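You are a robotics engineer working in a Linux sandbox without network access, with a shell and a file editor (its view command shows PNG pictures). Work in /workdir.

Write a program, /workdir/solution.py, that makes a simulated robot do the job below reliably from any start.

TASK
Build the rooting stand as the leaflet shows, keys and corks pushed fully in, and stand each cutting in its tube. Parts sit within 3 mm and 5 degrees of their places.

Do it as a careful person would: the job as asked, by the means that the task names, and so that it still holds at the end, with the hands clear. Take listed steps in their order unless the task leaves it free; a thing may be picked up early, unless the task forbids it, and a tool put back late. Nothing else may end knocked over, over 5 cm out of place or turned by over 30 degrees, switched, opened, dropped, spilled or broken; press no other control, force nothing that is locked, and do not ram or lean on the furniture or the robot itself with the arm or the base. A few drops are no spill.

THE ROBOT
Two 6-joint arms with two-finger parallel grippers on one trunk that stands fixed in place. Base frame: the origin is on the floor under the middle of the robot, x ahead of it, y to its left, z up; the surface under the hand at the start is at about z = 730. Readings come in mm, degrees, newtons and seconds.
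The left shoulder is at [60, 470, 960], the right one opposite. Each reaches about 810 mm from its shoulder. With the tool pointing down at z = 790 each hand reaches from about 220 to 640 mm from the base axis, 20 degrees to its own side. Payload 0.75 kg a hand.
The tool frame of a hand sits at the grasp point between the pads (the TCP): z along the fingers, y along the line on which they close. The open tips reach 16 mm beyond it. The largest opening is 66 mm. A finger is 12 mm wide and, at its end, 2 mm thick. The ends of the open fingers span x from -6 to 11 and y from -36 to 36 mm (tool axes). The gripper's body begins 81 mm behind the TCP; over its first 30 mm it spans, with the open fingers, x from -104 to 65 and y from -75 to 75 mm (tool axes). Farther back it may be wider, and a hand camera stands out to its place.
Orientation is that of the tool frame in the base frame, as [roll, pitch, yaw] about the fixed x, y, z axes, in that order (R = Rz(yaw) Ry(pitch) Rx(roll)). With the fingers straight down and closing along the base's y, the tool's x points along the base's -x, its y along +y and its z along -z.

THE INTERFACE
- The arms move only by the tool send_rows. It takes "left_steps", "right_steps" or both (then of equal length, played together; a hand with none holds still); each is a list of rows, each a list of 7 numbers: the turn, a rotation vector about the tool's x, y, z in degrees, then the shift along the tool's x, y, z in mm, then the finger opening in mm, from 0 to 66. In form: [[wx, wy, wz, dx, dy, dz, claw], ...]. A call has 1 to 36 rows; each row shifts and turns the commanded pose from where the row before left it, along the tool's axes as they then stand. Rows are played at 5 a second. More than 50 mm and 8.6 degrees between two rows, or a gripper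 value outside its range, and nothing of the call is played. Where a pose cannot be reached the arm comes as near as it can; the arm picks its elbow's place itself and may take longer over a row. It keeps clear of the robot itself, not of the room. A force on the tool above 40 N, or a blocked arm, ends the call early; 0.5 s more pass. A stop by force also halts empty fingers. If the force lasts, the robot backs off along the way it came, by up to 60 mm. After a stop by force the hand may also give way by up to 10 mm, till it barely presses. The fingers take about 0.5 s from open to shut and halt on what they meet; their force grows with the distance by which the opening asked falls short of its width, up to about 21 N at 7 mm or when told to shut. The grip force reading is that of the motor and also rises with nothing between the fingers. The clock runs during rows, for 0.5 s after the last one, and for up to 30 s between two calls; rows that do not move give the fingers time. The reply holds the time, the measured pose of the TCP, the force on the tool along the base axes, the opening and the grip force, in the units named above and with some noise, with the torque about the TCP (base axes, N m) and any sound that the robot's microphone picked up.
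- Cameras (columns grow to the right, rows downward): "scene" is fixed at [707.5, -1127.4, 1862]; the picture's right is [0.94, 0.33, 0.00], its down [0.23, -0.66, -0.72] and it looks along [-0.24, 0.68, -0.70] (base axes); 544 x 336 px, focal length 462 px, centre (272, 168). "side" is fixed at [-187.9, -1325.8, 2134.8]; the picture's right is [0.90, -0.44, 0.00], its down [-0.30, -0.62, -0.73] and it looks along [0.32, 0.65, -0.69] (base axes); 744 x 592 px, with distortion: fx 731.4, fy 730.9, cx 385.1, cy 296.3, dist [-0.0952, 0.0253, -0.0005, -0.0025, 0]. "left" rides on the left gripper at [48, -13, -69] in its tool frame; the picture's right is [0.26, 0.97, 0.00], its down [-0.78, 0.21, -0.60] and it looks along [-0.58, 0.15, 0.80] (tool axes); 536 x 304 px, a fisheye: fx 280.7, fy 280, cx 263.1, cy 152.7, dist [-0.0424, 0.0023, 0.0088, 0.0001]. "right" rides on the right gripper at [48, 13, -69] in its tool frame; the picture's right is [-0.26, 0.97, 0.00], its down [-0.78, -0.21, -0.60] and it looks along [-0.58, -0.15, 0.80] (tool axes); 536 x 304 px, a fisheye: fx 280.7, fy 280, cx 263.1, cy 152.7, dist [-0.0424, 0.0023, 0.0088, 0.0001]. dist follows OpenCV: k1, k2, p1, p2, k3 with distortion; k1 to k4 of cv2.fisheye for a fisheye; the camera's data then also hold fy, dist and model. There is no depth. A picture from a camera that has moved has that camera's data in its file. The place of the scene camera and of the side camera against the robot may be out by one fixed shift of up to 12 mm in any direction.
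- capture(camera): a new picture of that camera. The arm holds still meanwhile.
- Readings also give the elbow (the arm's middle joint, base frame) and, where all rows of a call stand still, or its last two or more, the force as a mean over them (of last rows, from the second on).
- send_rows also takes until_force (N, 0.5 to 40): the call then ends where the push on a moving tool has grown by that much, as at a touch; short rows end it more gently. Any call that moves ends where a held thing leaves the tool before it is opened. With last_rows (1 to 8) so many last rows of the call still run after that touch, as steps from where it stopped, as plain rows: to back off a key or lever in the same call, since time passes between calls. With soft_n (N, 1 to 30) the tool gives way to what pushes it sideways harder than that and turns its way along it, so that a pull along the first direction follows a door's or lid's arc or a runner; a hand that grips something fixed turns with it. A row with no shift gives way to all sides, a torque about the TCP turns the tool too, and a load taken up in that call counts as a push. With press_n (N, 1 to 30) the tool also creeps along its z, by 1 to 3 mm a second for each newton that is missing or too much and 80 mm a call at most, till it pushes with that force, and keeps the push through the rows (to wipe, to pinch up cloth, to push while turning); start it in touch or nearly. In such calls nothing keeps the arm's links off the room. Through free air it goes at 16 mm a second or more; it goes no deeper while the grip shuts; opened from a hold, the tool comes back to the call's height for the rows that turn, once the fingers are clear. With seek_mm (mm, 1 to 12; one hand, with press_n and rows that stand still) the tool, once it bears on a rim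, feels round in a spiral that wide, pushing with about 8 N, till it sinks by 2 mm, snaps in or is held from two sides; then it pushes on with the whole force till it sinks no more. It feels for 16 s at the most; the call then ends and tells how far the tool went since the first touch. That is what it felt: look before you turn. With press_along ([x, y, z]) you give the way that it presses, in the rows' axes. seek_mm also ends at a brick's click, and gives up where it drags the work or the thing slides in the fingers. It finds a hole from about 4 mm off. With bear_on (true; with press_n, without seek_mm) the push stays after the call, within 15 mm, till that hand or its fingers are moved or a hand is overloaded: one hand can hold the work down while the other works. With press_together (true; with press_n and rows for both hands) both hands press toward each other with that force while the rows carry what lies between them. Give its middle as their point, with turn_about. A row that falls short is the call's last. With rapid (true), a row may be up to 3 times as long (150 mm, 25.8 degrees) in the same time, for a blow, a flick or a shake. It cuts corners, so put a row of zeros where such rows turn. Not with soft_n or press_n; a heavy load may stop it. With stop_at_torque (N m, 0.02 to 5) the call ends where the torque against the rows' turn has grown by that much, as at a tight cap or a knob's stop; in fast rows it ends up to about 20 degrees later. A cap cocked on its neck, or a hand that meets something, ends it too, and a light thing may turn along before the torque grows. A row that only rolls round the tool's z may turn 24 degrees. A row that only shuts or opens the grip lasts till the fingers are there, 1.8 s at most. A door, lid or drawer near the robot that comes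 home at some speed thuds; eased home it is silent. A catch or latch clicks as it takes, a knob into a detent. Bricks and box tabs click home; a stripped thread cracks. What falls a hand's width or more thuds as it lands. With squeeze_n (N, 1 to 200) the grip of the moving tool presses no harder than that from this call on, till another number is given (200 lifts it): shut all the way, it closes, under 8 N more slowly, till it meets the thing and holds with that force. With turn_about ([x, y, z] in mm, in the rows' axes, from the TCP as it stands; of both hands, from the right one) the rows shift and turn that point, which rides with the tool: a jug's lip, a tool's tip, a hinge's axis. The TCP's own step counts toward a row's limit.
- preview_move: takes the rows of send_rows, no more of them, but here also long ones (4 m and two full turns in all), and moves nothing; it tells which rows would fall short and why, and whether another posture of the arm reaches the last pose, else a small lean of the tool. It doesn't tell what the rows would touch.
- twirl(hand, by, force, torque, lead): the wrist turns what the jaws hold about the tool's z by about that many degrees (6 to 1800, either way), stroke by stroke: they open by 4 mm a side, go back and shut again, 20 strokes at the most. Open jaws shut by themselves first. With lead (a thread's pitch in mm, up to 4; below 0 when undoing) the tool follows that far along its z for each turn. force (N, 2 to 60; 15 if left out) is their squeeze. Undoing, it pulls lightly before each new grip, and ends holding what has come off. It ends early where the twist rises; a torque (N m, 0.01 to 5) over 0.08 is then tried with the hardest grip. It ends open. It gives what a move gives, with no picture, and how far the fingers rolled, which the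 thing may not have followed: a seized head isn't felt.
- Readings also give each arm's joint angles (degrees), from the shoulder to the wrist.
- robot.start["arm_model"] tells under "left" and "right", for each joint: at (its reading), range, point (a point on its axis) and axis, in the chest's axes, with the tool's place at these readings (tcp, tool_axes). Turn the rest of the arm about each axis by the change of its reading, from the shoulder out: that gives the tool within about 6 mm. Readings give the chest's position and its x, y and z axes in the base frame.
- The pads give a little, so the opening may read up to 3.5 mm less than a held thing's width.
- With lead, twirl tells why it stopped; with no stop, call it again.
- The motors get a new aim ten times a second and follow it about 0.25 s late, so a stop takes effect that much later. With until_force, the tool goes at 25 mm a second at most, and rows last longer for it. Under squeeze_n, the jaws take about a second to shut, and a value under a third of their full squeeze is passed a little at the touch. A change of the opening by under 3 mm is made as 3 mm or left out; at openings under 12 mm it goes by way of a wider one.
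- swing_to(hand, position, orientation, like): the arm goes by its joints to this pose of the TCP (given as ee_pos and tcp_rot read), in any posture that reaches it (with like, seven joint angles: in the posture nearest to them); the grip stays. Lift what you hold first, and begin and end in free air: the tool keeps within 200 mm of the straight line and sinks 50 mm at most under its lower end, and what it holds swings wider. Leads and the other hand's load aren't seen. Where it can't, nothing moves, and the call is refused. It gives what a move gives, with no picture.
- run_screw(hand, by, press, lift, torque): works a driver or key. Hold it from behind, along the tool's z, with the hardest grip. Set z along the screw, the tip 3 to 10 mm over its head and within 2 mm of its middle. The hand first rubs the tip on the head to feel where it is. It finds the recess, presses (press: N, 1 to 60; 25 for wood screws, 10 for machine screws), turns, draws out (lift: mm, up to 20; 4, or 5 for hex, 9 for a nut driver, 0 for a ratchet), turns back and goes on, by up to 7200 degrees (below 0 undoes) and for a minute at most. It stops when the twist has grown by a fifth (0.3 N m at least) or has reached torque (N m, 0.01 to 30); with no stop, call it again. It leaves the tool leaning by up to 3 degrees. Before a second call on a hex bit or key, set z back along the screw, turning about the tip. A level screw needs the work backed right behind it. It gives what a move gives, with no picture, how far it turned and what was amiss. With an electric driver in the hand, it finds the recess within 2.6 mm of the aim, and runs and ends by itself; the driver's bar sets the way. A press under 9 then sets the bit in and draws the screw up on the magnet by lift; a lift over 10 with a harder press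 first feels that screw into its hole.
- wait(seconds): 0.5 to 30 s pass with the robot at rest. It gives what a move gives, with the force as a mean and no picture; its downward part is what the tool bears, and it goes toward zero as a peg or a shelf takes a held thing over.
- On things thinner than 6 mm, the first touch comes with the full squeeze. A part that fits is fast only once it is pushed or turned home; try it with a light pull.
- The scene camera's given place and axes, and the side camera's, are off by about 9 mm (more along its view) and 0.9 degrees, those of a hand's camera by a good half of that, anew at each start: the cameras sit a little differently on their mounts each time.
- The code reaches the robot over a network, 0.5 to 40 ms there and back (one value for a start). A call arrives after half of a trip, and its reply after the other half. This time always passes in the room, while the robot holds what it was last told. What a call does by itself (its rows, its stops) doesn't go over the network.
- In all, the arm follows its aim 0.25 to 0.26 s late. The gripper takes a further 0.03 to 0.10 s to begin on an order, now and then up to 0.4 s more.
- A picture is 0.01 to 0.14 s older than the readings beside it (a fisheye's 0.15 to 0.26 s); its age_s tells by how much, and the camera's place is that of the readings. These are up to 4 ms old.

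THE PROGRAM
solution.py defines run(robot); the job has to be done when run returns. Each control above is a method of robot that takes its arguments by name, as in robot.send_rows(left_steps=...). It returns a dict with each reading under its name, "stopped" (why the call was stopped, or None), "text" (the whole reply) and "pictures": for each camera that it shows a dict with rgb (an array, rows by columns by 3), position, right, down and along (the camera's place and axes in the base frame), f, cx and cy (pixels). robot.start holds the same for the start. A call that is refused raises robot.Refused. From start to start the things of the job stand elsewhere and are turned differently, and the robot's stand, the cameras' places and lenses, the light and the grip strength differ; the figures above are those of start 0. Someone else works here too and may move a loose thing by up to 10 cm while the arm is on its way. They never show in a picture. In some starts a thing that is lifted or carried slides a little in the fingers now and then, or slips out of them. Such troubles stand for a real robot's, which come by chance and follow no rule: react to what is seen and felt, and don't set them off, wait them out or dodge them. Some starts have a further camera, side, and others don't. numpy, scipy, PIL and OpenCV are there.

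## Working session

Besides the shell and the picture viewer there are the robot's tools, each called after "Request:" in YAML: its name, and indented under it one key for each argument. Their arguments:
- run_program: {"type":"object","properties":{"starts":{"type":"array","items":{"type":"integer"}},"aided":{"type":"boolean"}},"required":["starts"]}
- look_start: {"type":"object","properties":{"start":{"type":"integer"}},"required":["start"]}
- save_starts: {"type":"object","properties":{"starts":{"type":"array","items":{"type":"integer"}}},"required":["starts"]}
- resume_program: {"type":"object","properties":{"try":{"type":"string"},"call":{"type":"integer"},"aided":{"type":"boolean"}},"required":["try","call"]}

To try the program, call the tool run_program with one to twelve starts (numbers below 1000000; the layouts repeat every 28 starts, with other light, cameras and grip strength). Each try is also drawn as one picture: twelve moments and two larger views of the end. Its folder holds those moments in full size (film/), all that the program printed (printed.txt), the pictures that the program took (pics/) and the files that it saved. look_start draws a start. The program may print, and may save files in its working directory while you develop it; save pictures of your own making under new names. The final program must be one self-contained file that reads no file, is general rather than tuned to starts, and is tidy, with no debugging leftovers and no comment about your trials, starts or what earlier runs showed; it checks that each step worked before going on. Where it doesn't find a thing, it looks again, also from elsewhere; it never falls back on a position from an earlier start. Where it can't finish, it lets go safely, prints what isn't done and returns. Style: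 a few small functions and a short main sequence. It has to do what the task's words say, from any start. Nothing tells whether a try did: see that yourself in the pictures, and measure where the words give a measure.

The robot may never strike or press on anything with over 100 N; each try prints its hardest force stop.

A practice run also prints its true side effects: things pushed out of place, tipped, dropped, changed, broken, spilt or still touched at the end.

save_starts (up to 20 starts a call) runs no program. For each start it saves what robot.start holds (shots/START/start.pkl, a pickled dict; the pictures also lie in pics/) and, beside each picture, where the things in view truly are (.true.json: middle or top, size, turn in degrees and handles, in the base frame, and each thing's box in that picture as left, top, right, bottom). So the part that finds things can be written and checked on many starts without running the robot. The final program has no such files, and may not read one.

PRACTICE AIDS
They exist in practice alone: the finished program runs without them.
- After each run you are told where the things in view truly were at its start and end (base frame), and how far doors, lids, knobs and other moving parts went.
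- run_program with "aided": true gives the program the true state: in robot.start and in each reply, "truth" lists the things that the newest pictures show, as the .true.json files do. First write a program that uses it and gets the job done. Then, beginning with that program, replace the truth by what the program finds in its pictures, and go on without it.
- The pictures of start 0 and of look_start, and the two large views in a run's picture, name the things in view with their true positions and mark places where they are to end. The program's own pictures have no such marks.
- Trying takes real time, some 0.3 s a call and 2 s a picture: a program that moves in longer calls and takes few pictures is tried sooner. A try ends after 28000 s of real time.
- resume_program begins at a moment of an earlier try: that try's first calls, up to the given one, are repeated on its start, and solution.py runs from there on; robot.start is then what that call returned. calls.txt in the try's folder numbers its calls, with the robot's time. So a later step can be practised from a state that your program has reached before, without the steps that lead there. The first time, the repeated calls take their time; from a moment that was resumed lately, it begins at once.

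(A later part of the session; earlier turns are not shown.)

```bash
cd /workdir; cat src/g_job.py; cat w/x_dev.py w/zoom.py w/keys.py w/sm.py w/sub.py w/mo.py w/lg.sh
```

```text
# ---------------------------------------------------------------- the job

SURVEY = np.radians([
    [15, 5, 95, 15, 45, -150], [20, 25, 70, -15, 80, -135], [30, 35, 45, 0, 95, -135], [55, 10, 95, -30, 55, -150],
    [45, 15, 80, -30, 70, -60], [25, 15, 80, 15, 75, 15], [10, -15, 115, 15, 95, 15], [60, 40, 40, 0, 115, 30],
    [40, 5, 95, 0, 65, 60], [60, 40, 50, -15, 55, 135], [40, 45, 35, 15, 85, 105], [5, 15, 90, 30, 50, 135]])
PARK = np.radians([-20, -15, 100, 0, 85, 0])
MIRROR = {"left": np.array([-1, 1, 1, -1, 1, -1]), "right": 1}

# A part's place in the base's frame and the way back out of it. Along that way, the part comes free at depth,
# is safely guided from guided on, and may be let go at loose.
Step = namedtuple("Step", "kind place way depth guided loose")
ENDS = [turn(z=a) for a in (0, np.pi)]
STEPS = [*(Step(UPRIGHT, shift(x, 0, 6.6), UP, 13.4, 0, 0) for x in MORTISES[::-1]),
         Step(WIDE_RAIL, shift(z=42.8), UP, 64.6, 0, 0), Step(NARROW_RAIL, shift(z=75.8), UP, 31.6, 0, 0),
         *(Step(KEY, end @ shift(-95.2, 0, 87.1), -end[:3, 0], 28.1, 19, 10) for end in ENDS),
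         *(Step(TUBE, shift(x, 0, 6), UP, 79.8, 67, 2) for x in SOCKETS[::-1]),
         *(Step(CORK, shift(x, 0, 94), UP, 12, 4, 1) for x in SOCKETS[::-1]),
         *(Step(kind, shift(x, 0, 9) @ turn(z=60 * DEG), UP, 106, 92, 5) for kind, x in zip(CUTTINGS, SOCKETS[::-1]))]


class Failed(Exception):
    """Something has not worked; the step can be begun again."""


class Job:
    """The two arms and all that is known about the things on the table."""

    def __init__(self, robot):
        self.arms = [Arm(robot, side) for side in SHOULDERS]
        self.arms[0].partner, self.arms[1].partner = self.arms[::-1]
        self.parts = [PLATFORM]

    def others(self, part):
        return [p for p in self.parts if p is not part]

    def with_fitted(self, part):
        return [part, *(p for p in self.parts if p.holder is part)]

    def loose(self, *kinds):
        return [p for p in self.parts if p.kind in kinds and not p.holder]

    def travel(self, arm, joints):
        """Takes an arm to these joint angles, if there is a clear way."""
        path = route(arm, joints, self.parts)
        if path is not None and not arm.follow(path):
            raise Failed("the arm was stopped on its way")
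        return path is not None

    def park(self, arm):
        joints = PARK * MIRROR[arm.side]
        if abs(arm.joints - joints).max() > 5 * DEG and not self.travel(arm, joints):
            raise Failed("the arm has no clear way back")

    def go(self, arm, target):
        self.park(arm.partner)
        if joint_room(arm.side, target) < -3 or not self.travel(arm, joints_for(arm.side, target)):
            raise Failed("the arm has no clear way")

    def look_from(self, arm, postures):
        return [arm.look() for joints in postures if self.travel(arm, joints)]

    def look_at(self, place, distance):
        arm = self.arms[int(place[1] < 70)]
        self.park(arm.partner)
        arm.grip(66)
        return self.look_from(arm, viewpoints(arm, place, distance, 3, self.parts))

    def look_around(self, variation=0):
        views = []
        for arm in self.arms:
            self.park(arm.partner)
            arm.grip(66)
            views += self.look_from(arm, SURVEY * MIRROR[arm.side] + RANDOM.uniform(-1, 1, SURVEY.shape) * variation * DEG)
        return views

    def survey(self):
        """Looks over the table with both hands, and finds everything on it."""
        views = self.look_around()
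        parts = calibrate(self.arms, views)
        self.base, left, right = parts[0], parts[3].middle[1], parts[4].middle[1]
        self.edge, self.lane = table_edge(views), (left + right) / 2
        parts += search(UPRIGHT, views, parts[:3], (300, 700, left - 130, left), 2)
        for kind, area in ((LEAFLET, (620, 850, -300, 200)), (TRAY, (300, 700, -650, -300))):
            parts += search(kind, views, parts, area, sure=False)
        parts += [Part(GAP, shift(self.edge, 0, TABLE)), Part(CLUTTER, parts[3].pose)]
        for kind, count in (*((kind, 1) for kind in CUTTINGS), (KEY, 2), (CORK, 3), (TUBE, 3)):
            across = (left - 260, left + 115) if kind is KEY else (right - 160, left - 100)
            parts += search(kind, views, parts, (self.edge, 780, *across), count)
        self.parts += parts

    def locate(self, part):
        """Looks closely at a loose part, and farther around if it has been moved; gives the close views."""
        kind, others, close = part.kind, self.others(part), 130 + part.kind.size / 2
        for distance, reach in ((close, 35), (340, 140), (close, 35)):
            x, y, _ = part.middle
            views = self.look_at(part.middle, distance)
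            masks = {v: v.unexplained([] if kind in CUTTINGS else others, kind.glass) for v in views}
            found = [refit(kind, part.pose, masks, others), *search(kind, views, others, (x - reach, x + reach, y - reach, y + reach))]
            best = max(found, key=lambda p: p.match + p.likeness)
            if best.seen:
                part.put(best.pose)
                if distance == close:
                    return views
        if part is not self.base:
            self.parts.remove(part)
        raise Failed(f"the {kind.name} isn't to be seen")

    def take(self, part, move, views):
        """Pinches a part, with two looks at it on the way in."""
        arm = move.arm
        arm.grip(move.opening)
        self.go(arm, move.start @ move.grasp @ shift(z=-35))
        part.put(move.start, mm=2, degrees=part.kind.tilts(move.start) * 3 + .3)
        for back, tolerance, tries in ((18, 3, 2), (0, 1.5, 4)):
            views = [*views, arm.look()]
            adjust(views, [part], [part.slack, *(v.hand_slack for v in views[:-1])], self.parts)
            part.match = adjust(views[-1:], [part], [part.slack], self.parts, (1,))
            if part.match < .4:
                raise Failed(f"the {part.kind.name} has been moved")
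            arm.settle(part.pose @ move.grasp @ shift(z=-back), tolerance, tries)
        arm.grip(0)
        if abs(arm.width + 1 - move.width) > 3:
            arm.open_and_leave(move.opening)
            raise Failed(f"the {part.kind.name} isn't between the fingers")
        part.put(arm.pose @ inv(move.grasp), arm)
        part.width, part.origin = arm.width, part.pose

    def release(self, part, opening, holder=None):
        arm = part.holder
        part.put(part.pose, holder, .5, .5)
        arm.open_and_leave(opening)

    def track_anchor(self, anchor, views):
        """Finds the stand or a mat as it lies to the hand in the last of these views."""
        for view in views[:-1]:
            view.hand_slack.keep(1.5, .2)
        track(self.with_fitted(level(anchor, 0)), views, self.parts, anchor.pose, (8, 8, 3), (2.5, 2.5, 1), (.3, .3, 1.5), .62)
        for view in views:
            view.hand_slack.keep(0, 0)

    def sight(self, part, anchor, count):
        """Finds the held part and what it goes into; the free hand looks from so many new sides."""
        arm, watcher = part.holder, part.holder.partner
        if arm.width < part.width - 3:
            part.put(part.pose)
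            raise Failed(f"the {part.kind.name} has slipped out of the fingers")
        watcher.grip(66)
        views = self.look_from(watcher, viewpoints(watcher, part.pose[:3, 3], 220, count, self.parts, .5))
        views = [*(views or [watcher.look()]), arm.look()]
        self.track_anchor(anchor, views)
        track([part], views, self.parts, arm.pose @ PAD @ turn(x=np.pi / 2), (7, 7, 10), (2, 2, 1), (1.5, 1.5, 4), .7)
        return views

    def insert(self, part, anchor, step):
        """Brings the held part before its place and eases it in; where it catches, looks and tries again."""
        arm, over = part.holder, UP * (1 - step.way[2])

        def tool(out, aside=(0, 0, 0)):
            return anchor.pose @ shift(*step.way * out + aside) @ step.place @ inv(part.pose) @ arm.pose

        def left():
            return (inv(anchor.pose) @ part.pose - step.place)[:3, 3] @ step.way

        def back_off(out):
            arm.line(shift(*anchor.pose[:3, :3] @ step.way * (out - left())) @ arm.pose)

        def ease(until):
            wiggles = 0
            while left() > until + .5 and wiggles < 2:
                before = left()
                goal = max(before - (4 if before > step.depth - 12 else 6), until - 1.5)
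                arm.line(tool(goal), touching=True)
                if before - left() < .3 * (before - goal):
                    if left() < until + 2:
                        break
                    across = np.cross(step.way, (0, 1, 0))
                    ring = [tool(left() - 2, np.cos(a) * across * 1.2 + (0, 2.2 * np.sin(a), 0)) for a in np.arange(1, 11) * np.pi / 4]
                    arm.follow(joints_for(arm.side, np.array([*ring, tool(left() - 2)])), touching=True)
                    wiggles = wiggles + 1 if before - left() < 2 else 0

        self.go(arm, tool(step.depth + 12, 4 * over))
        self.sight(part, anchor, 2)
        for attempt in range(7):
            if step.guided and left() < step.depth + 5:
                back_off(step.depth + 5)
            elif left() > step.depth + 6:
                arm.line(tool(step.depth + 5, 3 * over))
            arm.settle(tool(min(left() + 3, step.depth + 3)), 1, 4)
            ease(step.guided)
            self.sight(part, anchor, attempt % 2 * 2)
            if left() < step.guided + 4:
                return ease(step.loose if step.guided else left())
        back_off(step.depth + 12)
        raise Failed(f"the {part.kind.name} won't go in")

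    def lift(self, part):
        """Lifts the held part until it is clear."""
        heights = np.arange(45, 130, 20)
        room = part_room(part.kind, np.array([shift(z=z) @ part.pose for z in heights]), self.others(part))
        part.holder.line(shift(z=heights[np.argmax(room > 2)]) @ part.holder.pose)

    def set_down(self, part, place):
        """Lowers the held part to a place on the table, on a mat or in a rack."""
        mat = min(self.loose(LEFT_MAT, RIGHT_MAT), key=lambda p: norm(p.middle - place[:3, 3]))
        racked = part_room(part.kind, shift(6, 6, 6) @ place[None], [mat])[0] < 0
        self.insert(part, mat, Step(part.kind, inv(mat.pose) @ place, UP, 34 if racked else 3, 0, 0))

    def work_at(self, poses, opening):
        """Takes the arm that finds it easiest to a little before the easiest of these poses; gives both."""
        poses = poses.reshape(-1, 4, 4)
        ease = np.array([comfort(arm.side, poses, np.full(len(poses), opening), [], self.parts) for arm in self.arms])
        i, j = np.unravel_index(ease.argmax(), ease.shape)
        arm, on_base = self.arms[i], inv(self.base.pose) @ poses[j]
        arm.grip(opening)
        self.go(arm, poses[j] @ shift(z=-25))
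        self.track_anchor(self.base, [arm.look()])
        return arm, self.base.pose @ on_base

    def squeeze_key(self, key, step):
        """Pinches the key's head and the upright together."""
        out = (inv(self.base.pose) @ key.pose - step.place)[:3, 3] @ step.way
        pinch = step.place @ shift(-8 - out / 2, 0, 9.5) @ turn(y=-14 * DEG) @ turn(z=np.pi / 2) @ turn(y=np.pi)
        poses = self.base.pose @ pinch @ spin(1, np.array([0, -.3, .3]))[:, None] @ circle(2) @ shift(-4.5, 0, -13)
        arm, target = self.work_at(poses, min(out + 44, 66))
        arm.settle(target @ shift(z=-8), 2)
        arm.settle(target, 1.2, 3)
        arm.grip(0)
        arm.grip(arm.width + 12)
        arm.grip(0)
        arm.open_and_leave(arm.width + 12)
        return arm

    def press_cork(self, cork, step):
        """Presses the cork down with the fingertips on its rim."""
        leans = spin(1, np.pi + np.radians([0, -12, 12, -24, 24]))
        top = self.base.pose @ step.place @ shift(z=max(21, cork.middle[2] - TABLE - step.place[2, 3] + 10.5) + 2)
        arm, target = self.work_at(top @ circle(24)[:, None] @ leans @ shift(-4.5, 0, -13), 17)
        arm.settle(shift(z=2) @ target, 1.2)
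        arm.line(shift(z=-4) @ target, touching=True)
        arm.send([arm.aim] * 10, press_n=25, press_along=(-UP @ arm.pose[:3, :3]).tolist())
        arm.line(shift(z=10) @ target)
        arm.line(arm.pose @ shift(z=-25))
        return arm

    def check(self, part, step, arm):
        """Looks from two sides how far the part is from its place."""
        watcher = arm.partner
        watcher.grip(66)
        views = [*self.look_from(watcher, viewpoints(watcher, part.middle, 220, 1, self.parts, .5)), arm.look()]
        self.track_anchor(self.base, views)
        frame = self.base.pose @ step.place @ turn(x=np.pi / 2)
        track([part], views, self.parts, frame, 1 + 9 * abs(step.way[[0, 2, 1]]), 2, 2, .72)
        part.put(part.pose, self.base, .5, .5)
        return norm(part.middle - apply(self.base.pose @ step.place, part.kind.middle))

    def set_aside(self, part, views, putting, keep_free=()):
        """Puts a part down where it is out of the way and easier to take on to its place."""
        others, kind = self.others(part), part.kind
        spots = free_spots(kind, [*others, *keep_free], self.edge)
        move = stopover(self.arms, kind, reachings(self.arms, kind, part.pose, others), putting, spots, others)
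        if not move.comfort:
            raise Failed(f"the {kind.name} can't be reached")
        self.take(part, move, views)
        self.lift(part)
        self.set_down(part, move.end)
        self.release(part, move.opening)

    def putting(self, step, base):
        way = base[:3, :3] @ step.way * (step.depth + 12)
        putting = reachings(self.arms, step.kind, base @ step.place, self.parts, (way, way + 10 * UP))
        if step.kind is KEY:
            for values, _ in putting.values():
                values *= grasps(KEY)[0][:, 0, 0] < -.5
        return putting

    def move_base(self):
        """Draws the base to where both arms can work on it, after clearing its way."""
        base = self.base
        place = shift(max(345, self.edge + 100), np.clip(20, self.lane - 32, self.lane + 32), TABLE) @ turn(z=30 * DEG)
        way = min(inv(base.pose) @ place @ BASE.symmetries, key=lambda D: norm(rotvec(D)))
        swept = [Part(BASE, base.pose @ pose(rotvec(way) * t, way[:3, 3] * t)) for t in np.linspace(0, 1, 8)]
        for part in self.loose(KEY, TUBE, CORK):
            if part_room(part.kind, shift(z=3) @ part.pose[None], swept) < 0 or min(BASE.solid.distance(apply(inv(p.pose), part.middle)) for p in swept) < 28:
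                step = next(s for s in STEPS if s.kind is part.kind)
                self.set_aside(part, self.locate(part), self.putting(step, place), swept)
        views = self.locate(base)
        others = self.others(base)
        move = best_move(BASE, reachings(self.arms, BASE, base.pose, others), reachings(self.arms, BASE, place, others))
        self.take(base, move, views)
        move.arm.line(shift(z=2) @ move.end @ move.grasp, 8)
        move.arm.line(move.end @ move.grasp)
        self.release(base, move.opening)
        self.locate(base)
        if base.pose[:2, 0] @ place[:2, 0] < 0:
            base.put(base.pose @ turn(z=np.pi))

    def fit(self, step):
        """Brings a part to its place in the stand."""
        kind, putting = step.kind, self.putting(step, self.base.pose)

        def direct(part):
            return best_move(kind, reachings(self.arms, kind, part.pose, self.others(part)), putting)

        if not self.loose(kind):
            self.parts += search(kind, self.look_around(5), self.parts, (self.edge, 780, -500, 480))
        if not self.loose(kind):
            raise Failed(f"no {kind.name} is to be found")
        part = max(self.loose(kind), key=lambda p: direct(p).comfort)
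        for _ in range(3):
            views = self.locate(part)
            if direct(part).comfort > .04:
                break
            self.set_aside(part, views, putting)
        move = direct(part)
        self.take(part, move, views)
        self.lift(part)
        self.insert(part, self.base, step._replace(place=inv(self.base.pose) @ move.end))
        self.release(part, move.opening, self.base)
        if kind in (KEY, CORK):
            self.check(part, step, move.arm)
            arm = (self.squeeze_key if kind is KEY else self.press_cork)(part, step)
            part.put(self.base.pose @ step.place, self.base)
            self.check(part, step, arm)
        else:
            part.put(self.base.pose @ step.place, self.base)
            self.check(part, step, move.arm)

    def put_back(self):
        """Puts whatever a hand holds down where it was taken from."""
        for part in [p for p in self.parts if p.holder in self.arms]:
            with suppress(Failed):
                self.lift(part)
                self.set_down(part, part.origin)
            if part.holder:
                self.release(part, min(part.width + 12, 66))

    def attempt(self, action, *arguments):
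        """Does one step of the job, and begins it again where it fails."""
        for tries_left in range(3, -1, -1):
            try:
                return action(*arguments)
            except Failed as trouble:
                print(f"Trouble: {trouble}.")
                self.put_back()
                if not tries_left:
                    raise
import sys,pickle,time,os,io,json,traceback; sys.path.insert(0,'/workdir/w'); import rec
np.set_printoptions(precision=1,suppress=True,linewidth=200)
CFG=json.load(open('/workdir/w/cfg.json'))
KINDS={k.name:k for k in(BASE,WIDE_RAIL,NARROW_RAIL,UPRIGHT,KEY,TUBE,CORK,*CUTTINGS,LEFT_MAT,RIGHT_MAT,TRAY,LEAFLET,GAP,CLUTTER,PLATFORM.kind)}
CLASSES={c.__name__:c for c in(Job,Arm,Part,Slack,Step,Move,View)}
LOG=None; T0=time.process_time()
def log(*a):
    if LOG: print(f'[{ROBOT.n}]',*a,file=LOG,flush=True)
class Saver(pickle.Pickler):
    def persistent_id(s,o):
        if isinstance(o,Kind): return 'k'+o.name
        if isinstance(o,rec.Rec): return 'robot'
        if isinstance(o,type) and o.__name__ in CLASSES: return 'c'+o.__name__
    def reducer_override(s,o):
        if type(o) in(Job,Arm,Part,Slack): return object.__new__,(type(o),),o.__dict__
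        if type(o) is View: return object.__new__,(View,),dict(o.__dict__,shades={},rgb=o.rgb.astype(np.float16))
        return NotImplemented
def restore(path,robot):
    class L(pickle.Unpickler):
        def persistent_load(s,i): return robot if i=='robot' else KINDS[i[1:]] if i[0]=='k' else CLASSES[i[1:]]
    return L(open(path,'rb')).load()
def dpose(A,B): D=inv(B)@A; return np.r_[A[:3,3]-B[:3,3],B[:3,:3]@rotvec(D)/DEG]
def brief(M): return f"({M[0,3]:.0f},{M[1,3]:.0f},{M[2,3]-TABLE:.0f})t{np.arccos(np.clip(M[2,2],-1,1))/DEG:.0f}h{np.arctan2(M[1,0],M[0,0])/DEG:.0f}"
def wrap(owner,name,after):
    f=getattr(owner,name) if not isinstance(owner,dict) else owner[name]
    def g(*a,**k):
        r=f(*a,**k); after(r,*a,**k); return r
    owner.__setitem__(name,g) if isinstance(owner,dict) else setattr(owner,name,g)
def said():
    t=ROBOT.last['text']; return ' '.join(l[:160] for l in t.split('\n') if any(w in l.lower() for w in('sound','stop','reach','click','felt','seek','press')))
def rel(job,p):
    M=inv(job.base.pose)@p.pose; return f"{M[:3,3]} z{M[:2,2]/DEG} h{np.arctan2(M[1,0],M[0,0])/DEG:.1f}"
def true_rel(p=None):
    T=ROBOT.last.get('truth') or []; b=[t for t in T if t['name']=='stand base']
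    if not b: return ''
    B=shift(*b[0]['centre'])@turn(z=b[0]['yaw']*DEG)@shift(z=-10); out='TRUE '
    for t in T:
        c=apply(inv(B),t['centre'])
        if t is not b[0] and (p is None or t['name'].split()[-1] in(p.kind.name.split()[-1],'collar'*(p.kind is CORK)) and norm(np.array(t['centre'])-p.middle)<30+60*(p.kind in CUTTINGS)) and abs(c[0])<150 and abs(c[1])<30: out+=f"{t['name'][-4:]}{c.round()}t{t['tilt']} "
    return out
def dump(name,job,views):
    for i,v in enumerate(views):
        im=cv2.resize((255*(np.clip(v.rgb[...,::-1],0,255)/255)**.7).astype(np.uint8),None,fx=2,fy=2,interpolation=cv2.INTER_CUBIC)
        for p in job.parts:
            if p.kind in PINCHES and norm(p.middle-v.eye)<330:
                for u in (v.project(apply(p.pose_in(v),seen_edges(v,p,job.parts)[0]))+.5)*2-.5: cv2.circle(im,(int(round(u[0])),int(round(u[1]))),1,(255,255,0) if not isinstance(p.holder,Arm) else(0,0,255),-1)
        cv2.imwrite(f'd{ROBOT.n:04d}_{name}{i}.jpg',im)
wrap(Arm,'line',lambda r,a,t,*x,**k: log('  line',dpose(a.pose,t),'F',a.force,'' if r else 'STOP',said()))
wrap(Arm,'grip',lambda r,a,o,**k: log('  grip',o,a.width,said()))
wrap(Job,'travel',lambda r,j,a,q: log('  go' if r else 'NOWAY',a.side,(q/DEG).round(),'err',dpose(a.pose,tool_pose(a.side,q))[:3],said()))
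wrap(globals(),'search',lambda r,k,*a,**kw: log('search',k.name,[f'{brief(p.pose)} {p.match:.2f}+{p.likeness:.2f}' for p in r]))
wrap(Job,'locate',lambda r,j,p: (log('located',p.kind.name,brief(p.pose)),CFG.get('dump') and dump('loc',j,r)))
wrap(Job,'set_aside',lambda r,j,p,*a: log('aside',p.kind.name,brief(p.pose)))
wrap(Job,'take',lambda r,j,p,m,*a: log('took',p.kind.name,f'm{p.match:.2f} comfort {m.comfort:.2f} w{m.width} lean {np.arccos(-m.grasp[2,2])/DEG:.0f}',brief(p.pose)))
def _sight(vs,j,p,an,n):
    log('sight',rel(j,p),f'm{p.match:.2f} hand',(inv(p.holder.pose)@p.pose)[:3,3],'base',brief(an.pose),f'{an.match:.2f}',true_rel(p))
    if CFG.get('dump'): dump('sight',j,vs)
wrap(Job,'sight',_sight)
def _check(r,j,p,*a):
    log('checked',f'{r:.1f}',rel(j,p),f'm{p.match:.2f} base {j.base.match:.2f}',true_rel(p))
    if CFG.get('dump'): dump('check',j,LAST[-2:])
import collections; LAST=[]; wrap(Arm,'look',lambda r,a: (LAST.append(r),LAST.__delitem__(slice(0,-4)))); wrap(Job,'check',_check)
wrap(Arm,'send',lambda r,a,aims,**k: ('press_n' in k or 'sound' in ROBOT.last['text'].lower()) and log('  pushed' if k else '  heard',brief(a.pose),a.force,said()))
_init=Failed.__init__
Failed.__init__=lambda s,m: (_init(s,m),log('FAIL',m))[0]
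def run(robot):
    global LOG,ROBOT
    ROBOT=robot=rec.Rec(robot); LOG=open('log.txt','w')
    if CFG.get('resume'):
        robot.n,first,job=restore('/workdir/runs/'+CFG['resume'],robot)
    else: first,job=0,Job(robot)
    stages=[job.survey,job.move_base]+[lambda s=s: job.fit(s) for s in STEPS]
    try:
        for i in range(first,min(CFG.get('stop',99),len(stages))):
            pickle.dump([(p.kind.name,p.pose) for p in job.parts],open(f'parts{i}.pkl','wb')); log('==== stage',i,f'cpu {time.process_time()-T0:.0f}'); job.attempt(stages[i])
            Saver(open(f'ck{i+1}.pkl','wb')).dump((robot.n,i+1,job)); log('ck',i+1)
    except Exception: log(traceback.format_exc()); print(traceback.format_exc()[-100:])
    for a in job.arms:
        with suppress(Failed): job.park(a)
    log('end',true_rel())
# zoom.py run name half scale calls... : crops of raw pictures round the true place of a thing
exec(open('/workdir/w/off.py').read()); exec(open('/workdir/w/x_dev.py').read())
def replay(run,ck):
    L=rec.load(run); rb=Stub(None); n,_,job=restore(f'/workdir/runs/{run}/ck{ck}.pkl',rb)
    def view(i):
        j=max(j for j in range(i) if 'left_ee_pos' in L[j][2]); [a.take(L[j][2]) for a in job.arms]
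        rb.next=rec.unpack(L[i][2]); v=job.arms[L[i][1]['camera']=='right'].look(); v.truth=L[i][2].get('truth'); return v
    return L,job,view
def grid(ims,cols):
    ims=ims+[0*ims[0]]*(-len(ims)%cols); cv2.imwrite('/workdir/w/a.png',np.vstack([np.hstack(ims[i:i+cols]) for i in range(0,len(ims),cols)]))
def caps(L,a,b): return [i for i in range(a,b+1) if L[i][0]=='capture']
exec(open('/workdir/w/zoom.py').read())
run=sys.argv[1]; L=rec.load(run); last=None; out=''
for i,(n,k,r) in enumerate(L):
    T=r.get('truth') or []; b=[t for t in T if t['name']=='stand base']
    if i<int(sys.argv[2]) or i>int(sys.argv[3]) or not b: continue
    y=(b[0]['yaw']+60)%180-60; B=inv(shift(*b[0]['centre'])@turn(z=y*DEG))
    f=lambda w:sorted(round(apply(B,t['centre'])[0]) for t in T if w in t['name'])
    d=(f('key'),f('upright'),f('narrow'))
    if d!=last: out+=f' {i}:{d}'.replace(', ',',').replace('[','').replace(']',''); last=d
print(run,out)
# sm.py run : per-stage summary
import sys,glob,re
for d in sorted(glob.glob(f'/workdir/runs/{sys.argv[1]}*')):
    out=''; 
    for l in open(d+'/log.txt'):
        m=re.match(r'\[(\d+)\] +(\S+)(.*)',l)
        if not m:
            if 'Error' in l or 'Failed:' in l: out+=' !'+l.strip()[:70]
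            continue
        n,w,r=m.groups()
        if w=='====': out+=f" |{r.split()[1]}@{n} "
        elif w in('took','sight','aside','located','pushed','checked'): out+={'took':'T','sight':'s','aside':'A','located':'L','pushed':'P','checked':'c'}[w]
        elif w=='FAIL': out+=f'!{r.strip()[:45]}!'
        elif 'STOP' in r: out+='#'
    print(d.split('_start')[1],out,f'end@{n}')
def sub(f,a,b,n=1):
    p=f if '/' in f else f'/workdir/src/{f}'; s=open(p).read(); assert s.count(a)>=1,(f,a); open(p,'w').write(s.replace(a,b) if n==0 else s.replace(a,b,n))
def between(f,a,b,new):
    p=f if '/' in f else f'/workdir/src/{f}'; s=open(p).read(); i=s.index(a); j=s.index(b,i) if b else len(s); open(p,'w').write(s[:i]+new+s[j:])
import sys,glob,cv2,numpy as np
# mo.py run cols scale patterns...
run=glob.glob(f'/workdir/runs/{sys.argv[1]}*')[0]; cols=int(sys.argv[2]); sc=float(sys.argv[3])
fs=[f for p in sys.argv[4:] for f in sorted(glob.glob(f'{run}/{p}*'))]
ims=[cv2.resize(cv2.imread(f),None,fx=sc,fy=sc,interpolation=cv2.INTER_AREA) for f in fs]
h,w=max(i.shape[0] for i in ims),max(i.shape[1] for i in ims)
ims=[cv2.putText(cv2.copyMakeBorder(i,0,h-i.shape[0],0,w-i.shape[1],0),f.split('/')[-1][:-4],(4,h-6),0,.45,(0,255,255)) for i,f in zip(ims,fs)]
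ims+=[0*ims[0]]*(-len(ims)%cols)
cv2.imwrite('/workdir/w/a.png',np.vstack([np.hstack(ims[i:i+cols]) for i in range(0,len(ims),cols)]))
#!/bin/bash
# lg.sh run [from-pattern] : compact log
f=$(ls -d /workdir/runs/$1* | sort | head -1)/log.txt
sed -n "/${2:-.}/,/${3:-NEVER}/p" $f | sed 's/  */ /g;s/\[ /[/g;s/ \]/]/g;s/\b0\.\([0-9]\)/.\1/g;s/\. / /g;s/\.\]/]/g'
```

```bash
cd /workdir; python3 w/sm.py 014; for s in 11 26 1 20; do python3 w/keys.py 014_start$s 250 2000; done; ls runs/014_start11 | grep -v jpg | head -60
```

```text
1  |0@0  |1@50 LTL |2@77 LTssc |3@117 LTssc |4@157 LTssc |5@204 L!the narrow rail has been moved!LTssc |6@254 LTsscc |7@307 LTsscc |8@367 LTssc |9@422 LTssc |10@476 LTssc |11@522 !the cork isn't to be seen!!the cork isn't to be seen!!the cork isn't to be seen!!the cork isn't to be seen! !<run_path>.Failed: the cork isn't to be seen end@647
11  |0@0  |1@50 LTL |2@76 LTsssc |3@128 LTssc |4@168 LTssc |5@211 LTssc |6@253 LTsscc |7@312 LTsscc |8@372 LTssc |9@422 LTssc |10@480 LTssc |11@531 LTsssscPc |12@615 LTsscPc |13@686 LTsscPc |14@741 LTssc |15@798 LTssc |16@849 LTsssssc end@950
20  |0@0  |1@50 LTL |2@77 LTssc |3@125 LTssc |4@163 LTssc |5@210 LTssc |6@252 LTsscc |7@316 LTsscc |8@374 LTssc |9@425 LTssc |10@477 LTssc |11@524 L!the cork has been moved!L!the cork has been moved!L!the cork has been moved!!the cork isn't to be seen! !<run_path>.Failed: the cork isn't to be seen end@588
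21  |0@0  |1@50 LTL |2@76 LTssc |3@114 LTssc |4@152 LTsssc |5@214 LTssc |6@258 LTsscc |7@309 LTssc!the arm has no clear way back!!the arm has no clear way back!!the arm has no clear way back!!the arm has no clear way back! !<run_path>.Failed: the arm has no clear way back end@353
26  |0@0  |1@50 L!the base has been moved!LTL |2@88 LTssc |3@130 LTssc |4@181 LTssc |5@226 LTssc |6@267 LTsscc |7@324 LTsscc |8@383 LTssc |9@435 LTssc |10@485 LTssc |11@542 !the cork isn't to be seen!!the cork isn't to be seen!!the cork isn't to be seen!!the cork isn't to be seen! !<run_path>.Failed: the cork isn't to be seen end@667
5  |0@0  |1@50 L!the base has been moved!LTL |2@85 LTssc |3@126 LTssc |4@169 LTssc |5@214 LTssc |6@263 LTssscc |7@345 LTssc!the arm has no clear way back!!the arm has no clear way back!!the arm has no clear way back!!the arm has no clear way back! !<run_path>.Failed: the arm has no clear way back end@387
014_start11  250:(-11,91,-96,95,0) 273:(-138,-11,-96,95,0) 274:(-137,-11,-96,95,0) 279:(-129,-11,-96,95,0) 280:(-126,-11,-96,95,0) 281:(-124,-11,-96,95,0) 282:(-121,-11,-96,95,0) 283:(-120,-11,-95,95,0) 284:(-116,-11,-96,95,0) 285:(-116,-11,-95,95,0) 288:(-111,-11,-95,95,0) 289:(-108,-11,-94,96,2) 290:(-105,-11,-93,98,4) 291:(-111,-11,-96,95,0) 304:(-102,-11,-98,92,-6) 305:(-97,-11,-96,95,-1) 306:(-103,-11,-98,92,-6) 307:(-98,-11,-96,95,-1) 308:(-97,-11,-96,95,0) 328:(-97,-10,-96,95,0) 329:(-97,133,-96,95,0) 330:(-97,134,-96,95,0) 336:(-97,129,-96,95,0) 337:(-97,127,-96,95,0) 338:(-97,126,-96,95,0) 340:(-97,125,-95,95,0) 341:(-97,121,-96,95,-1) 342:(-97,116,-95,95,0) 343:(-97,111,-95,95,0) 346:(-100,106,-98,92,-4) 347:(-103,104,-98,91,-6) 348:(-97,110,-95,95,0) 365:(-92,103,-91,99,6) 366:(-96,98,-95,97,2) 367:(-93,102,-92,98,6) 368:(-99,98,-95,95,1) 369:(-100,98,-95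,95,1) 404:(-100,97,-95,95,0) 405:(-99,98,-95,95,1) 406:(-98,99,-94,97,2) 407:(-100,97,-95,95,0) 410:(-99,97,-95,95,1) 411:(-100,97,-95,95,0) 412:(-97,100,-93,97,4) 413:(-96,100,-93,97,4) 414:(-99,97,-95,95,0) 415:(-98,98,-94,96,2) 416:(-98,99,-94,96,2) 417:(-100,97,-96,95,0) 461:(-99,97,-95,95,1) 462:(-99,98,-95,96,1) 463:(-98,99,-95,96,2) 464:(-100,97,-95,96,0) 465:(-100,97,-95,96,1) 466:(-100,97,-95,96,0) 467:(-98,99,-93,96,3) 468:(-97,100,-93,97,3) 469:(-100,97,-95,95,0) 470:(-98,98,-94,96,2) 471:(-99,97,-95,96,0) 472:(-98,98,-94,96,2) 473:(-99,98,-95,96,0) 474:(-98,98,-94,96,2) 475:(-99,98,-94,96,2) 476:(-100,97,-95,96,0) 511:(-100,97,-94,96,0) 518:(-98,97,-94,96,2) 519:(-99,97,-94,96,0) 520:(-100,97,-94,96,0) 522:(-99,97,-94,96,0) 523:(-98,99,-94,96,2) 524:(-98,98,-94,96,2) 525:(-99,97,-94,96,1) 526:(-98,98,-94,96,2) 527:(-100,97,-94,96,0) 571:(-100,97,-94,95,0) 572:(-100,97,-94,96,0) 573:(-100,97,-94,95,0) 585:(-99,98,-94,96,1) 586:(-99,97,-94,95,1) 590:(-98,98,-94,96,2) 591:(-98,99,-94,96,3) 592:(-98,99,-94,96,2) 593:(-99,97,-95,95,1) 609:(-99,98,-95,96,1) 611:(-99,98,-95,95,1) 616:(-99,98,-94,96,0) 661:(-98,98,-94,96,2) 674:(-98,98,-94,96,1) 676:(-99,98,-94,96,1) 677:(-98,98,-94,96,1) 679:(-99,98,-95,96,2) 680:(-99,98,-94,96,2) 681:(-101,97,-96,95,0) 682:(-99,98,-95,95,1) 718:(-98,99,-94,97,2) 719:(-98,99,-93,97,2) 721:(-98,98,-94,95,1) 722:(-98,99,-94,96,1) 723:(-97,100,-93,97,3) 724:(-98,99,-94,97,1) 725:(-98,98,-94,96,1) 736:(-94,103,-91,99,6) 737:(-103,95,-96,94,-2) 738:(-99,98,-95,95,0) 774:(-99,98,-95,95,1) 836:(-99,98,-95,95,0) 837:(-100,98,-95,95,0) 841:(-100,97,-95,95,0) 842:(-100,98,-95,95,0) 844:(-100,97,-95,95,0) 845:(-100,98,-95,95,0) 881:(-100,97,-95,95,0) 883:(-100,98,-95,95,0) 896:(-99,98,-95,95,0) 899:(-100,97,-95,95,0) 914:(-101,97,-96,95,0) 915:(-100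,98,-96,95,0) 917:(-99,98,-96,95,0) 920:(-100,98,-96,95,0) 922:(-100,97,-96,95,0) 923:(-101,97,-96,94,-1) 924:(-102,95,-96,94,-2) 925:(-102,96,-96,94,-2) 926:(-104,94,-98,93,-3) 927:(-104,94,-98,92,-4) 929:(-105,93,-98,92,-4) 932:(-101,97,-96,95,-1) 933:(-102,97,-95,95,-1) 935:(-101,97,-95,95,-1) 936:(-102,96,-96,95,-1) 937:(-102,97,-95,95,-1) 939:(-101,97,-95,95,-1) 940:(-100,97,-95,95,0) 941:(-101,96,-96,94,0) 942:(-100,97,-95,95,0)
014_start26  250:(27,104,-95,95,1) 253:(27,104,-95,95,0) 255:(27,104,-95,95,1) 256:(27,104,-95,95,0) 257:(27,104,-95,96,1) 258:(27,104,-95,95,0) 259:(27,104,-95,95,1) 260:(27,104,-95,95,0) 283:(27,103,-95,95,0) 285:(-135,27,-95,95,0) 286:(-134,27,-95,95,0) 290:(-126,27,-95,95,0) 292:(-125,27,-95,95,0) 294:(-121,27,-95,95,0) 295:(-120,27,-93,96,3) 296:(-117,27,-92,97,4) 297:(-113,27,-94,95,1) 298:(-113,27,-95,95,1) 300:(-111,27,-94,96,2) 301:(-107,27,-91,98,5) 302:(-106,27,-91,98,5) 303:(-111,27,-95,95,0) 316:(-102,27,-98,92,-4) 317:(-96,27,-95,95,0) 318:(-102,27,-98,92,-4) 319:(-96,27,-95,95,0) 339:(-96,28,-95,95,0) 340:(-96,137,-95,95,0) 347:(-96,126,-95,95,0) 348:(-96,125,-95,95,0) 349:(-96,123,-95,95,0) 350:(-97,120,-95,94,-1) 351:(-98,118,-96,93,-2) 352:(-97,118,-96,93,-1) 353:(-96,116,-95,95,0) 354:(-96,115,-95,95,0) 355:(-96,114,-95,95,0) 358:(-97,110,-96,94,-2) 359:(-102,105,-98,92,-5) 360:(-102,104,-98,92,-5) 361:(-97,110,-95,95,0) 376:(-90,104,-90,99,7) 377:(-97,99,-94,96,2) 378:(-93,104,-91,99,7) 379:(-98,98,-94,96,2) 380:(-99,97,-95,96,1) 415:(-99,97,-95,95,1) 416:(-96,101,-93,97,5) 417:(-99,98,-95,95,0) 423:(-99,98,-95,95,1) 424:(-99,98,-95,95,0) 425:(-99,97,-95,95,0) 427:(-100,97,-95,95,0) 429:(-100,97,-95,95,-1) 430:(-99,98,-94,95,1) 431:(-102,99,-94,96,2) 432:(-103,98,-95,95,0) 461:(-103,98,-95,95,1) 464:(-103,97,-95,95,1) 468:(-103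,97,-95,95,0) 469:(-104,96,-95,95,0) 471:(-104,97,-94,95,0) 472:(-104,96,-95,95,0) 480:(-104,97,-95,95,0) 481:(-104,96,-95,95,0) 516:(-104,97,-95,95,0) 517:(-102,98,-94,96,2) 518:(-103,97,-95,95,1) 523:(-102,99,-94,96,3) 524:(-102,98,-95,95,0) 528:(-102,98,-95,95,1) 529:(-102,98,-95,95,0) 530:(-102,98,-95,95,1) 532:(-102,98,-95,95,0) 535:(-103,98,-95,95,0) 537:(-103,97,-95,95,0) 538:(-103,98,-95,95,0)
014_start1  250:(41,69,-96,96,0) 271:(-135,69,-96,96,0) 274:(-134,69,-96,96,0) 278:(-126,69,-96,96,0) 279:(-125,69,-96,96,0) 280:(-124,69,-96,96,0) 281:(-120,69,-96,96,0) 282:(-116,69,-95,96,1) 283:(-113,69,-95,96,0) 284:(-112,69,-95,96,0) 286:(-106,69,-95,96,1) 287:(-102,69,-95,96,1) 299:(-99,68,-98,93,-3) 300:(-96,68,-96,95,0) 301:(-99,68,-96,93,-3) 302:(-96,68,-95,95,0) 324:(-96,69,-95,95,0) 325:(-96,138,-95,95,0) 332:(-96,128,-95,95,0) 333:(-96,126,-95,95,0) 334:(-97,126,-95,94,-1) 336:(-97,124,-95,94,-1) 337:(-96,122,-95,94,-1) 338:(-99,119,-96,93,-3) 339:(-102,117,-98,92,-4) 340:(-102,116,-99,91,-5) 341:(-97,114,-95,95,0) 342:(-99,112,-96,95,-1) 345:(-99,108,-96,94,-2) 346:(-102,105,-99,92,-5) 347:(-97,110,-95,95,0) 360:(-94,101,-93,98,4) 361:(-99,96,-95,96,0) 362:(-93,102,-91,99,6) 363:(-98,98,-95,96,1) 396:(-98,97,-95,96,0) 399:(-99,96,-96,96,0) 400:(-99,97,-95,96,0) 401:(-99,96,-95,96,0) 407:(-98,96,-95,96,0) 409:(-98,97,-95,96,1) 412:(-98,97,-95,96,0) 414:(-97,98,-94,96,1) 415:(-99,96,-95,95,0) 416:(-97,97,-94,96,1) 417:(-99,96,-95,96,1) 418:(-98,97,-95,96,-1) 456:(-98,97,-95,96,0) 504:(-98,97,-95,96,-1) 509:(-98,97,-95,96,0) 518:(-99,97,-95,95,-1) 519:(-99,96,-95,95,-1)
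014_start20  250:(93,131,-95,95,1) 270:(93,132,-95,95,1) 271:(-136,93,-95,95,1) 278:(-127,93,-95,95,1) 280:(-126,93,-95,95,1) 283:(-125,93,-94,96,2) 284:(-125,93,-94,96,3) 285:(-123,93,-95,95,1) 286:(-122,93,-95,95,1) 287:(-121,93,-95,95,0) 288:(-117,93,-95,95,0) 289:(-117,93,-95,95,1) 290:(-116,93,-95,95,0) 291:(-112,93,-95,95,1) 294:(-108,93,-95,95,1) 295:(-104,93,-95,95,1) 308:(-99,93,-97,93,-3) 309:(-96,93,-95,95,1) 310:(-99,93,-97,94,-3) 311:(-96,93,-95,95,1) 312:(-96,93,-95,96,1) 333:(-96,94,-95,96,1) 335:(-96,143,-95,96,1) 336:(-96,137,-95,96,1) 338:(-96,138,-95,96,1) 343:(-96,127,-95,96,1) 344:(-96,126,-95,96,1) 346:(-97,122,-95,95,0) 347:(-97,117,-95,95,-1) 348:(-97,114,-95,95,-1) 351:(-98,109,-96,94,-2) 352:(-97,104,-95,95,0) 367:(-91,101,-92,98,5) 368:(-97,96,-95,96,0) 369:(-92,101,-92,98,5) 370:(-98,96,-95,96,0) 454:(-98,96,-95,96,1) 459:(-97,98,-95,96,1) 460:(-97,97,-95,96,1) 461:(-97,96,-95,96,1) 462:(-97,97,-95,96,1) 467:(-98,97,-95,96,1) 468:(-97,97,-95,96,1) 470:(-98,96,-95,96,1) 472:(-97,96,-95,96,1) 473:(-97,98,-95,96,1) 474:(-97,96,-95,96,1) 506:(-97,97,-95,96,1) 510:(-97,96,-95,96,1) 515:(-97,97,-95,96,1) 521:(-97,96,-95,96,1)
calls.txt
ck1.pkl
ck10.pkl
ck11.pkl
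ck12.pkl
ck13.pkl
ck14.pkl
ck15.pkl
ck16.pkl
ck17.pkl
ck2.pkl
ck3.pkl
ck4.pkl
ck5.pkl
ck6.pkl
ck7.pkl
ck8.pkl
ck9.pkl
film
film.png
log.txt
parts0.pkl
parts1.pkl
parts10.pkl
parts11.pkl
parts12.pkl
parts13.pkl
parts14.pkl
parts15.pkl
parts16.pkl
parts2.pkl
parts3.pkl
parts4.pkl
parts5.pkl
parts6.pkl
parts7.pkl
parts8.pkl
parts9.pkl
pics
printed.txt
rec.pkl
solution.py
```

View /workdir/start0/pics/000_scene.png

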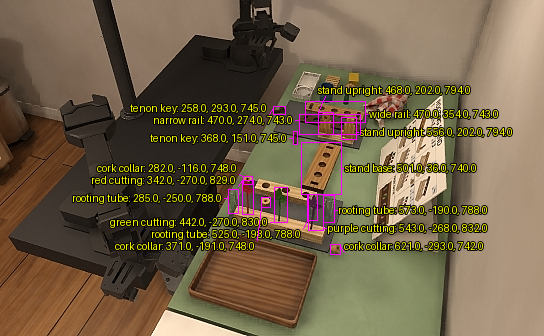

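```bash
cd /workdir; bash w/lg.sh 014_start11 'stage 6' 'stage 8' | grep -v ' line ' | cut -c1-200; ls runs/014_start11/*check*; python3 w/mo.py 014_start11 2 0.8 d0311_check d0371_check d0312_check d0372_check
```

```text
[253] ==== stage 6 cpu 61
[254] go right [-20 -15 100 0 85 0] err [-2.6 1.3 2.4] 
[255] grip 66 64.0 
[256] go left [-35 49 66 -6 95 79] err [-.4 2.6 -1.2] 
[258] go left [-59 29 104 34 60 145] err [-1 .9 .3] 
[260] go left [-43 14 123 11 29 31] err [-2.6 1.2 2] 
[261] search key ['(372,211,9)t1h80 .62+.45']
[261] located key (372,211,9)t1h80
[262] grip 33.6 34.0 
[263] go left [-41 27 105 1 48 -122] err [-1.1 .6 -2] 
[271] grip 0 12.9 
[271] took key m0.67 comfort .61 w13.6 lean 0 (372,210,11)t0h81
[273] go left [-70 50 51 0 79 -100] err [-2.2 -.4 1.3] 
[273] grip 66 65.9 
[274] go right [31 24 98 45 76 -92] err [.9 .9 -2.9] 
[276] go right [31 53 59 46 106 -99] err [.3 -.4 1.4] 
[278] sight [-137.1 .3 91] z[.6 -.4] h0.2 m0.74 hand [-10.4 .3 25.5] base (382,17,-1)t0h30 .78 TRUE key[-137 1 101]t0 
[285] grip 66 65.9 
[287] sight [-115.5 -.9 86.4] z[-0 -.4] h-.0 m0.73 hand [-10.5 .4 25.8] base (381,17,-0)t0h30 .78 TRUE key[-116 -0 97]t1 
[291] grip 33.6 34.0 
[292] grip 66 65.9 
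[293] go right [31 32 85 44 80 -118] err [-1.1 -.8 .7] 
[295] checked 15.6 [-110.5 -.7 86.8] z[-1.5 -.6] h-.4 m0.74 base .75 TRUE key[-111 -0 97]t3 
[296] grip 59.32542826255924 58.8 
[297] go left [20 -15 100 -0 85 -0] err [-4 -3.3 .2] 
[299] go right [66 24 96 -11 48 132] err [.5 .7 -1.4] 
[304] grip 0 29.2 
[305] grip 41.2 41.4 
[306] grip 0 29.2 
[307] grip 41.2 41.4 
[309] grip 66 65.9 
[310] go left [-40 21 102 -55 56 75] err [3.5 1.1 -8.8] 
[312] checked 1.8 [-96.7 0 86.4] z[-.7 .1] h0.4 m0.77 base .77 TRUE key[-97 0 97]t0 
[312] ck 7
[312] ==== stage 7 cpu 68
[313] go right [-20 -15 100 0 85 0] err [.4 1.8 -1.1] 
[313] grip 66 65.9 
[314] go left [-45 28 99 -19 54 71] err [3.4 .9 -.5] 
[316] go left [-56 42 74 3 79 160] err [-.3 -1.8 .8] 
[318] go left [-68 46 71 21 85 -21] err [.7 -1 -.2] 
[319] search key ['(317,112,8)t18h23 .70+.40']
[319] located key (317,112,8)t18h23
[320] grip 33.6 34.0 
[321] go left [-55 32 98 -3 51 -75] err [-.3 .8 .9] 
[327] grip 0 12.9 
[327] took key m0.68 comfort .54 w13.6 lean 20 (316,112,9)t18h23
[329] go left [-47 52 50 20 74 97] err [.9 -1.7 -.7] 
[330] grip 66 65.9 
[331] go right [34 44 64 47 54 -109] err [-.1 2 .6] 
[333] go right [29 46 76 75 52 -139] err [2 -1.7 -1] 
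[335] sight [133.9 -2.4 87.5] z[-.1 .6] h-179.7 m0.76 hand [-15 0 19.5] base (381,16,-0)t0h30 .79 TRUE key[134 -2 98]t0 
[343] grip 66 65.9 
[345] sight [111.4 -1.3 86.9] z[.5 .3] h-179.5 m0.75 hand [-15.3 .3 19.4] base (381,16,-0)t0h30 .78 TRUE key[111 -2 98]t1 
[348] grip 33.6 34.0 
[349] grip 66 65.9 
[350] go right [27 55 54 62 77 -44] err [1 .1 1.3] 
[352] checked 14.5 [109.4 -.9 87] z[1.4 -.3] h178.8 m0.78 base .74 TRUE key[110 -1 97]t3 
[353] grip 58.191571282132415 57.7 
[354] go right [-20 -15 100 0 85 0] err [-1 1 5.3] 
[356] go left [-36 41 68 -23 62 -149] err [-1.1 -.6 .2] 
[365] grip 0 28.9 
[366] grip 40.9 41.1 
[367] grip 0 29.2 
[368] grip 41.2 41.1 
[369] grip 66 65.9 
[370] go right [36 32 84 52 47 -55] err [.2 -1.7 -4.9] 
[372] checked 1.6 [96.7 -.7 86.8] z[-.4 -.9] h180.0 m0.75 base .74 TRUE key[98 -1 97]t0 
[372] ck 8
[372] ==== stage 8 cpu 73
runs/014_start11/d0128_check0.jpg
runs/014_start11/d0128_check1.jpg
runs/014_start11/d0168_check0.jpg
runs/014_start11/d0168_check1.jpg
runs/014_start11/d0211_check0.jpg
runs/014_start11/d0211_check1.jpg
runs/014_start11/d0253_check0.jpg
runs/014_start11/d0253_check1.jpg
runs/014_start11/d0295_check0.jpg
runs/014_start11/d0295_check1.jpg
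runs/014_start11/d0312_check0.jpg
runs/014_start11/d0312_check1.jpg
runs/014_start11/d0352_check0.jpg
runs/014_start11/d0352_check1.jpg
runs/014_start11/d0372_check0.jpg
runs/014_start11/d0372_check1.jpg
runs/014_start11/d0422_check0.jpg
runs/014_start11/d0422_check1.jpg
runs/014_start11/d0480_check0.jpg
runs/014_start11/d0480_check1.jpg
runs/014_start11/d0531_check0.jpg
runs/014_start11/d0531_check1.jpg
runs/014_start11/d0598_check0.jpg
runs/014_start11/d0598_check1.jpg
runs/014_start11/d0615_check0.jpg
runs/014_start11/d0615_check1.jpg
runs/014_start11/d0669_check0.jpg
runs/014_start11/d0669_check1.jpg
runs/014_start11/d0686_check0.jpg
runs/014_start11/d0686_check1.jpg
runs/014_start11/d0729_check0.jpg
runs/014_start11/d0729_check1.jpg
runs/014_start11/d0741_check0.jpg
runs/014_start11/d0741_check1.jpg
runs/014_start11/d0798_check0.jpg
runs/014_start11/d0798_check1.jpg
runs/014_start11/d0849_check0.jpg
runs/014_start11/d0849_check1.jpg
runs/014_start11/d0947_check0.jpg
runs/014_start11/d0947_check1.jpg
```

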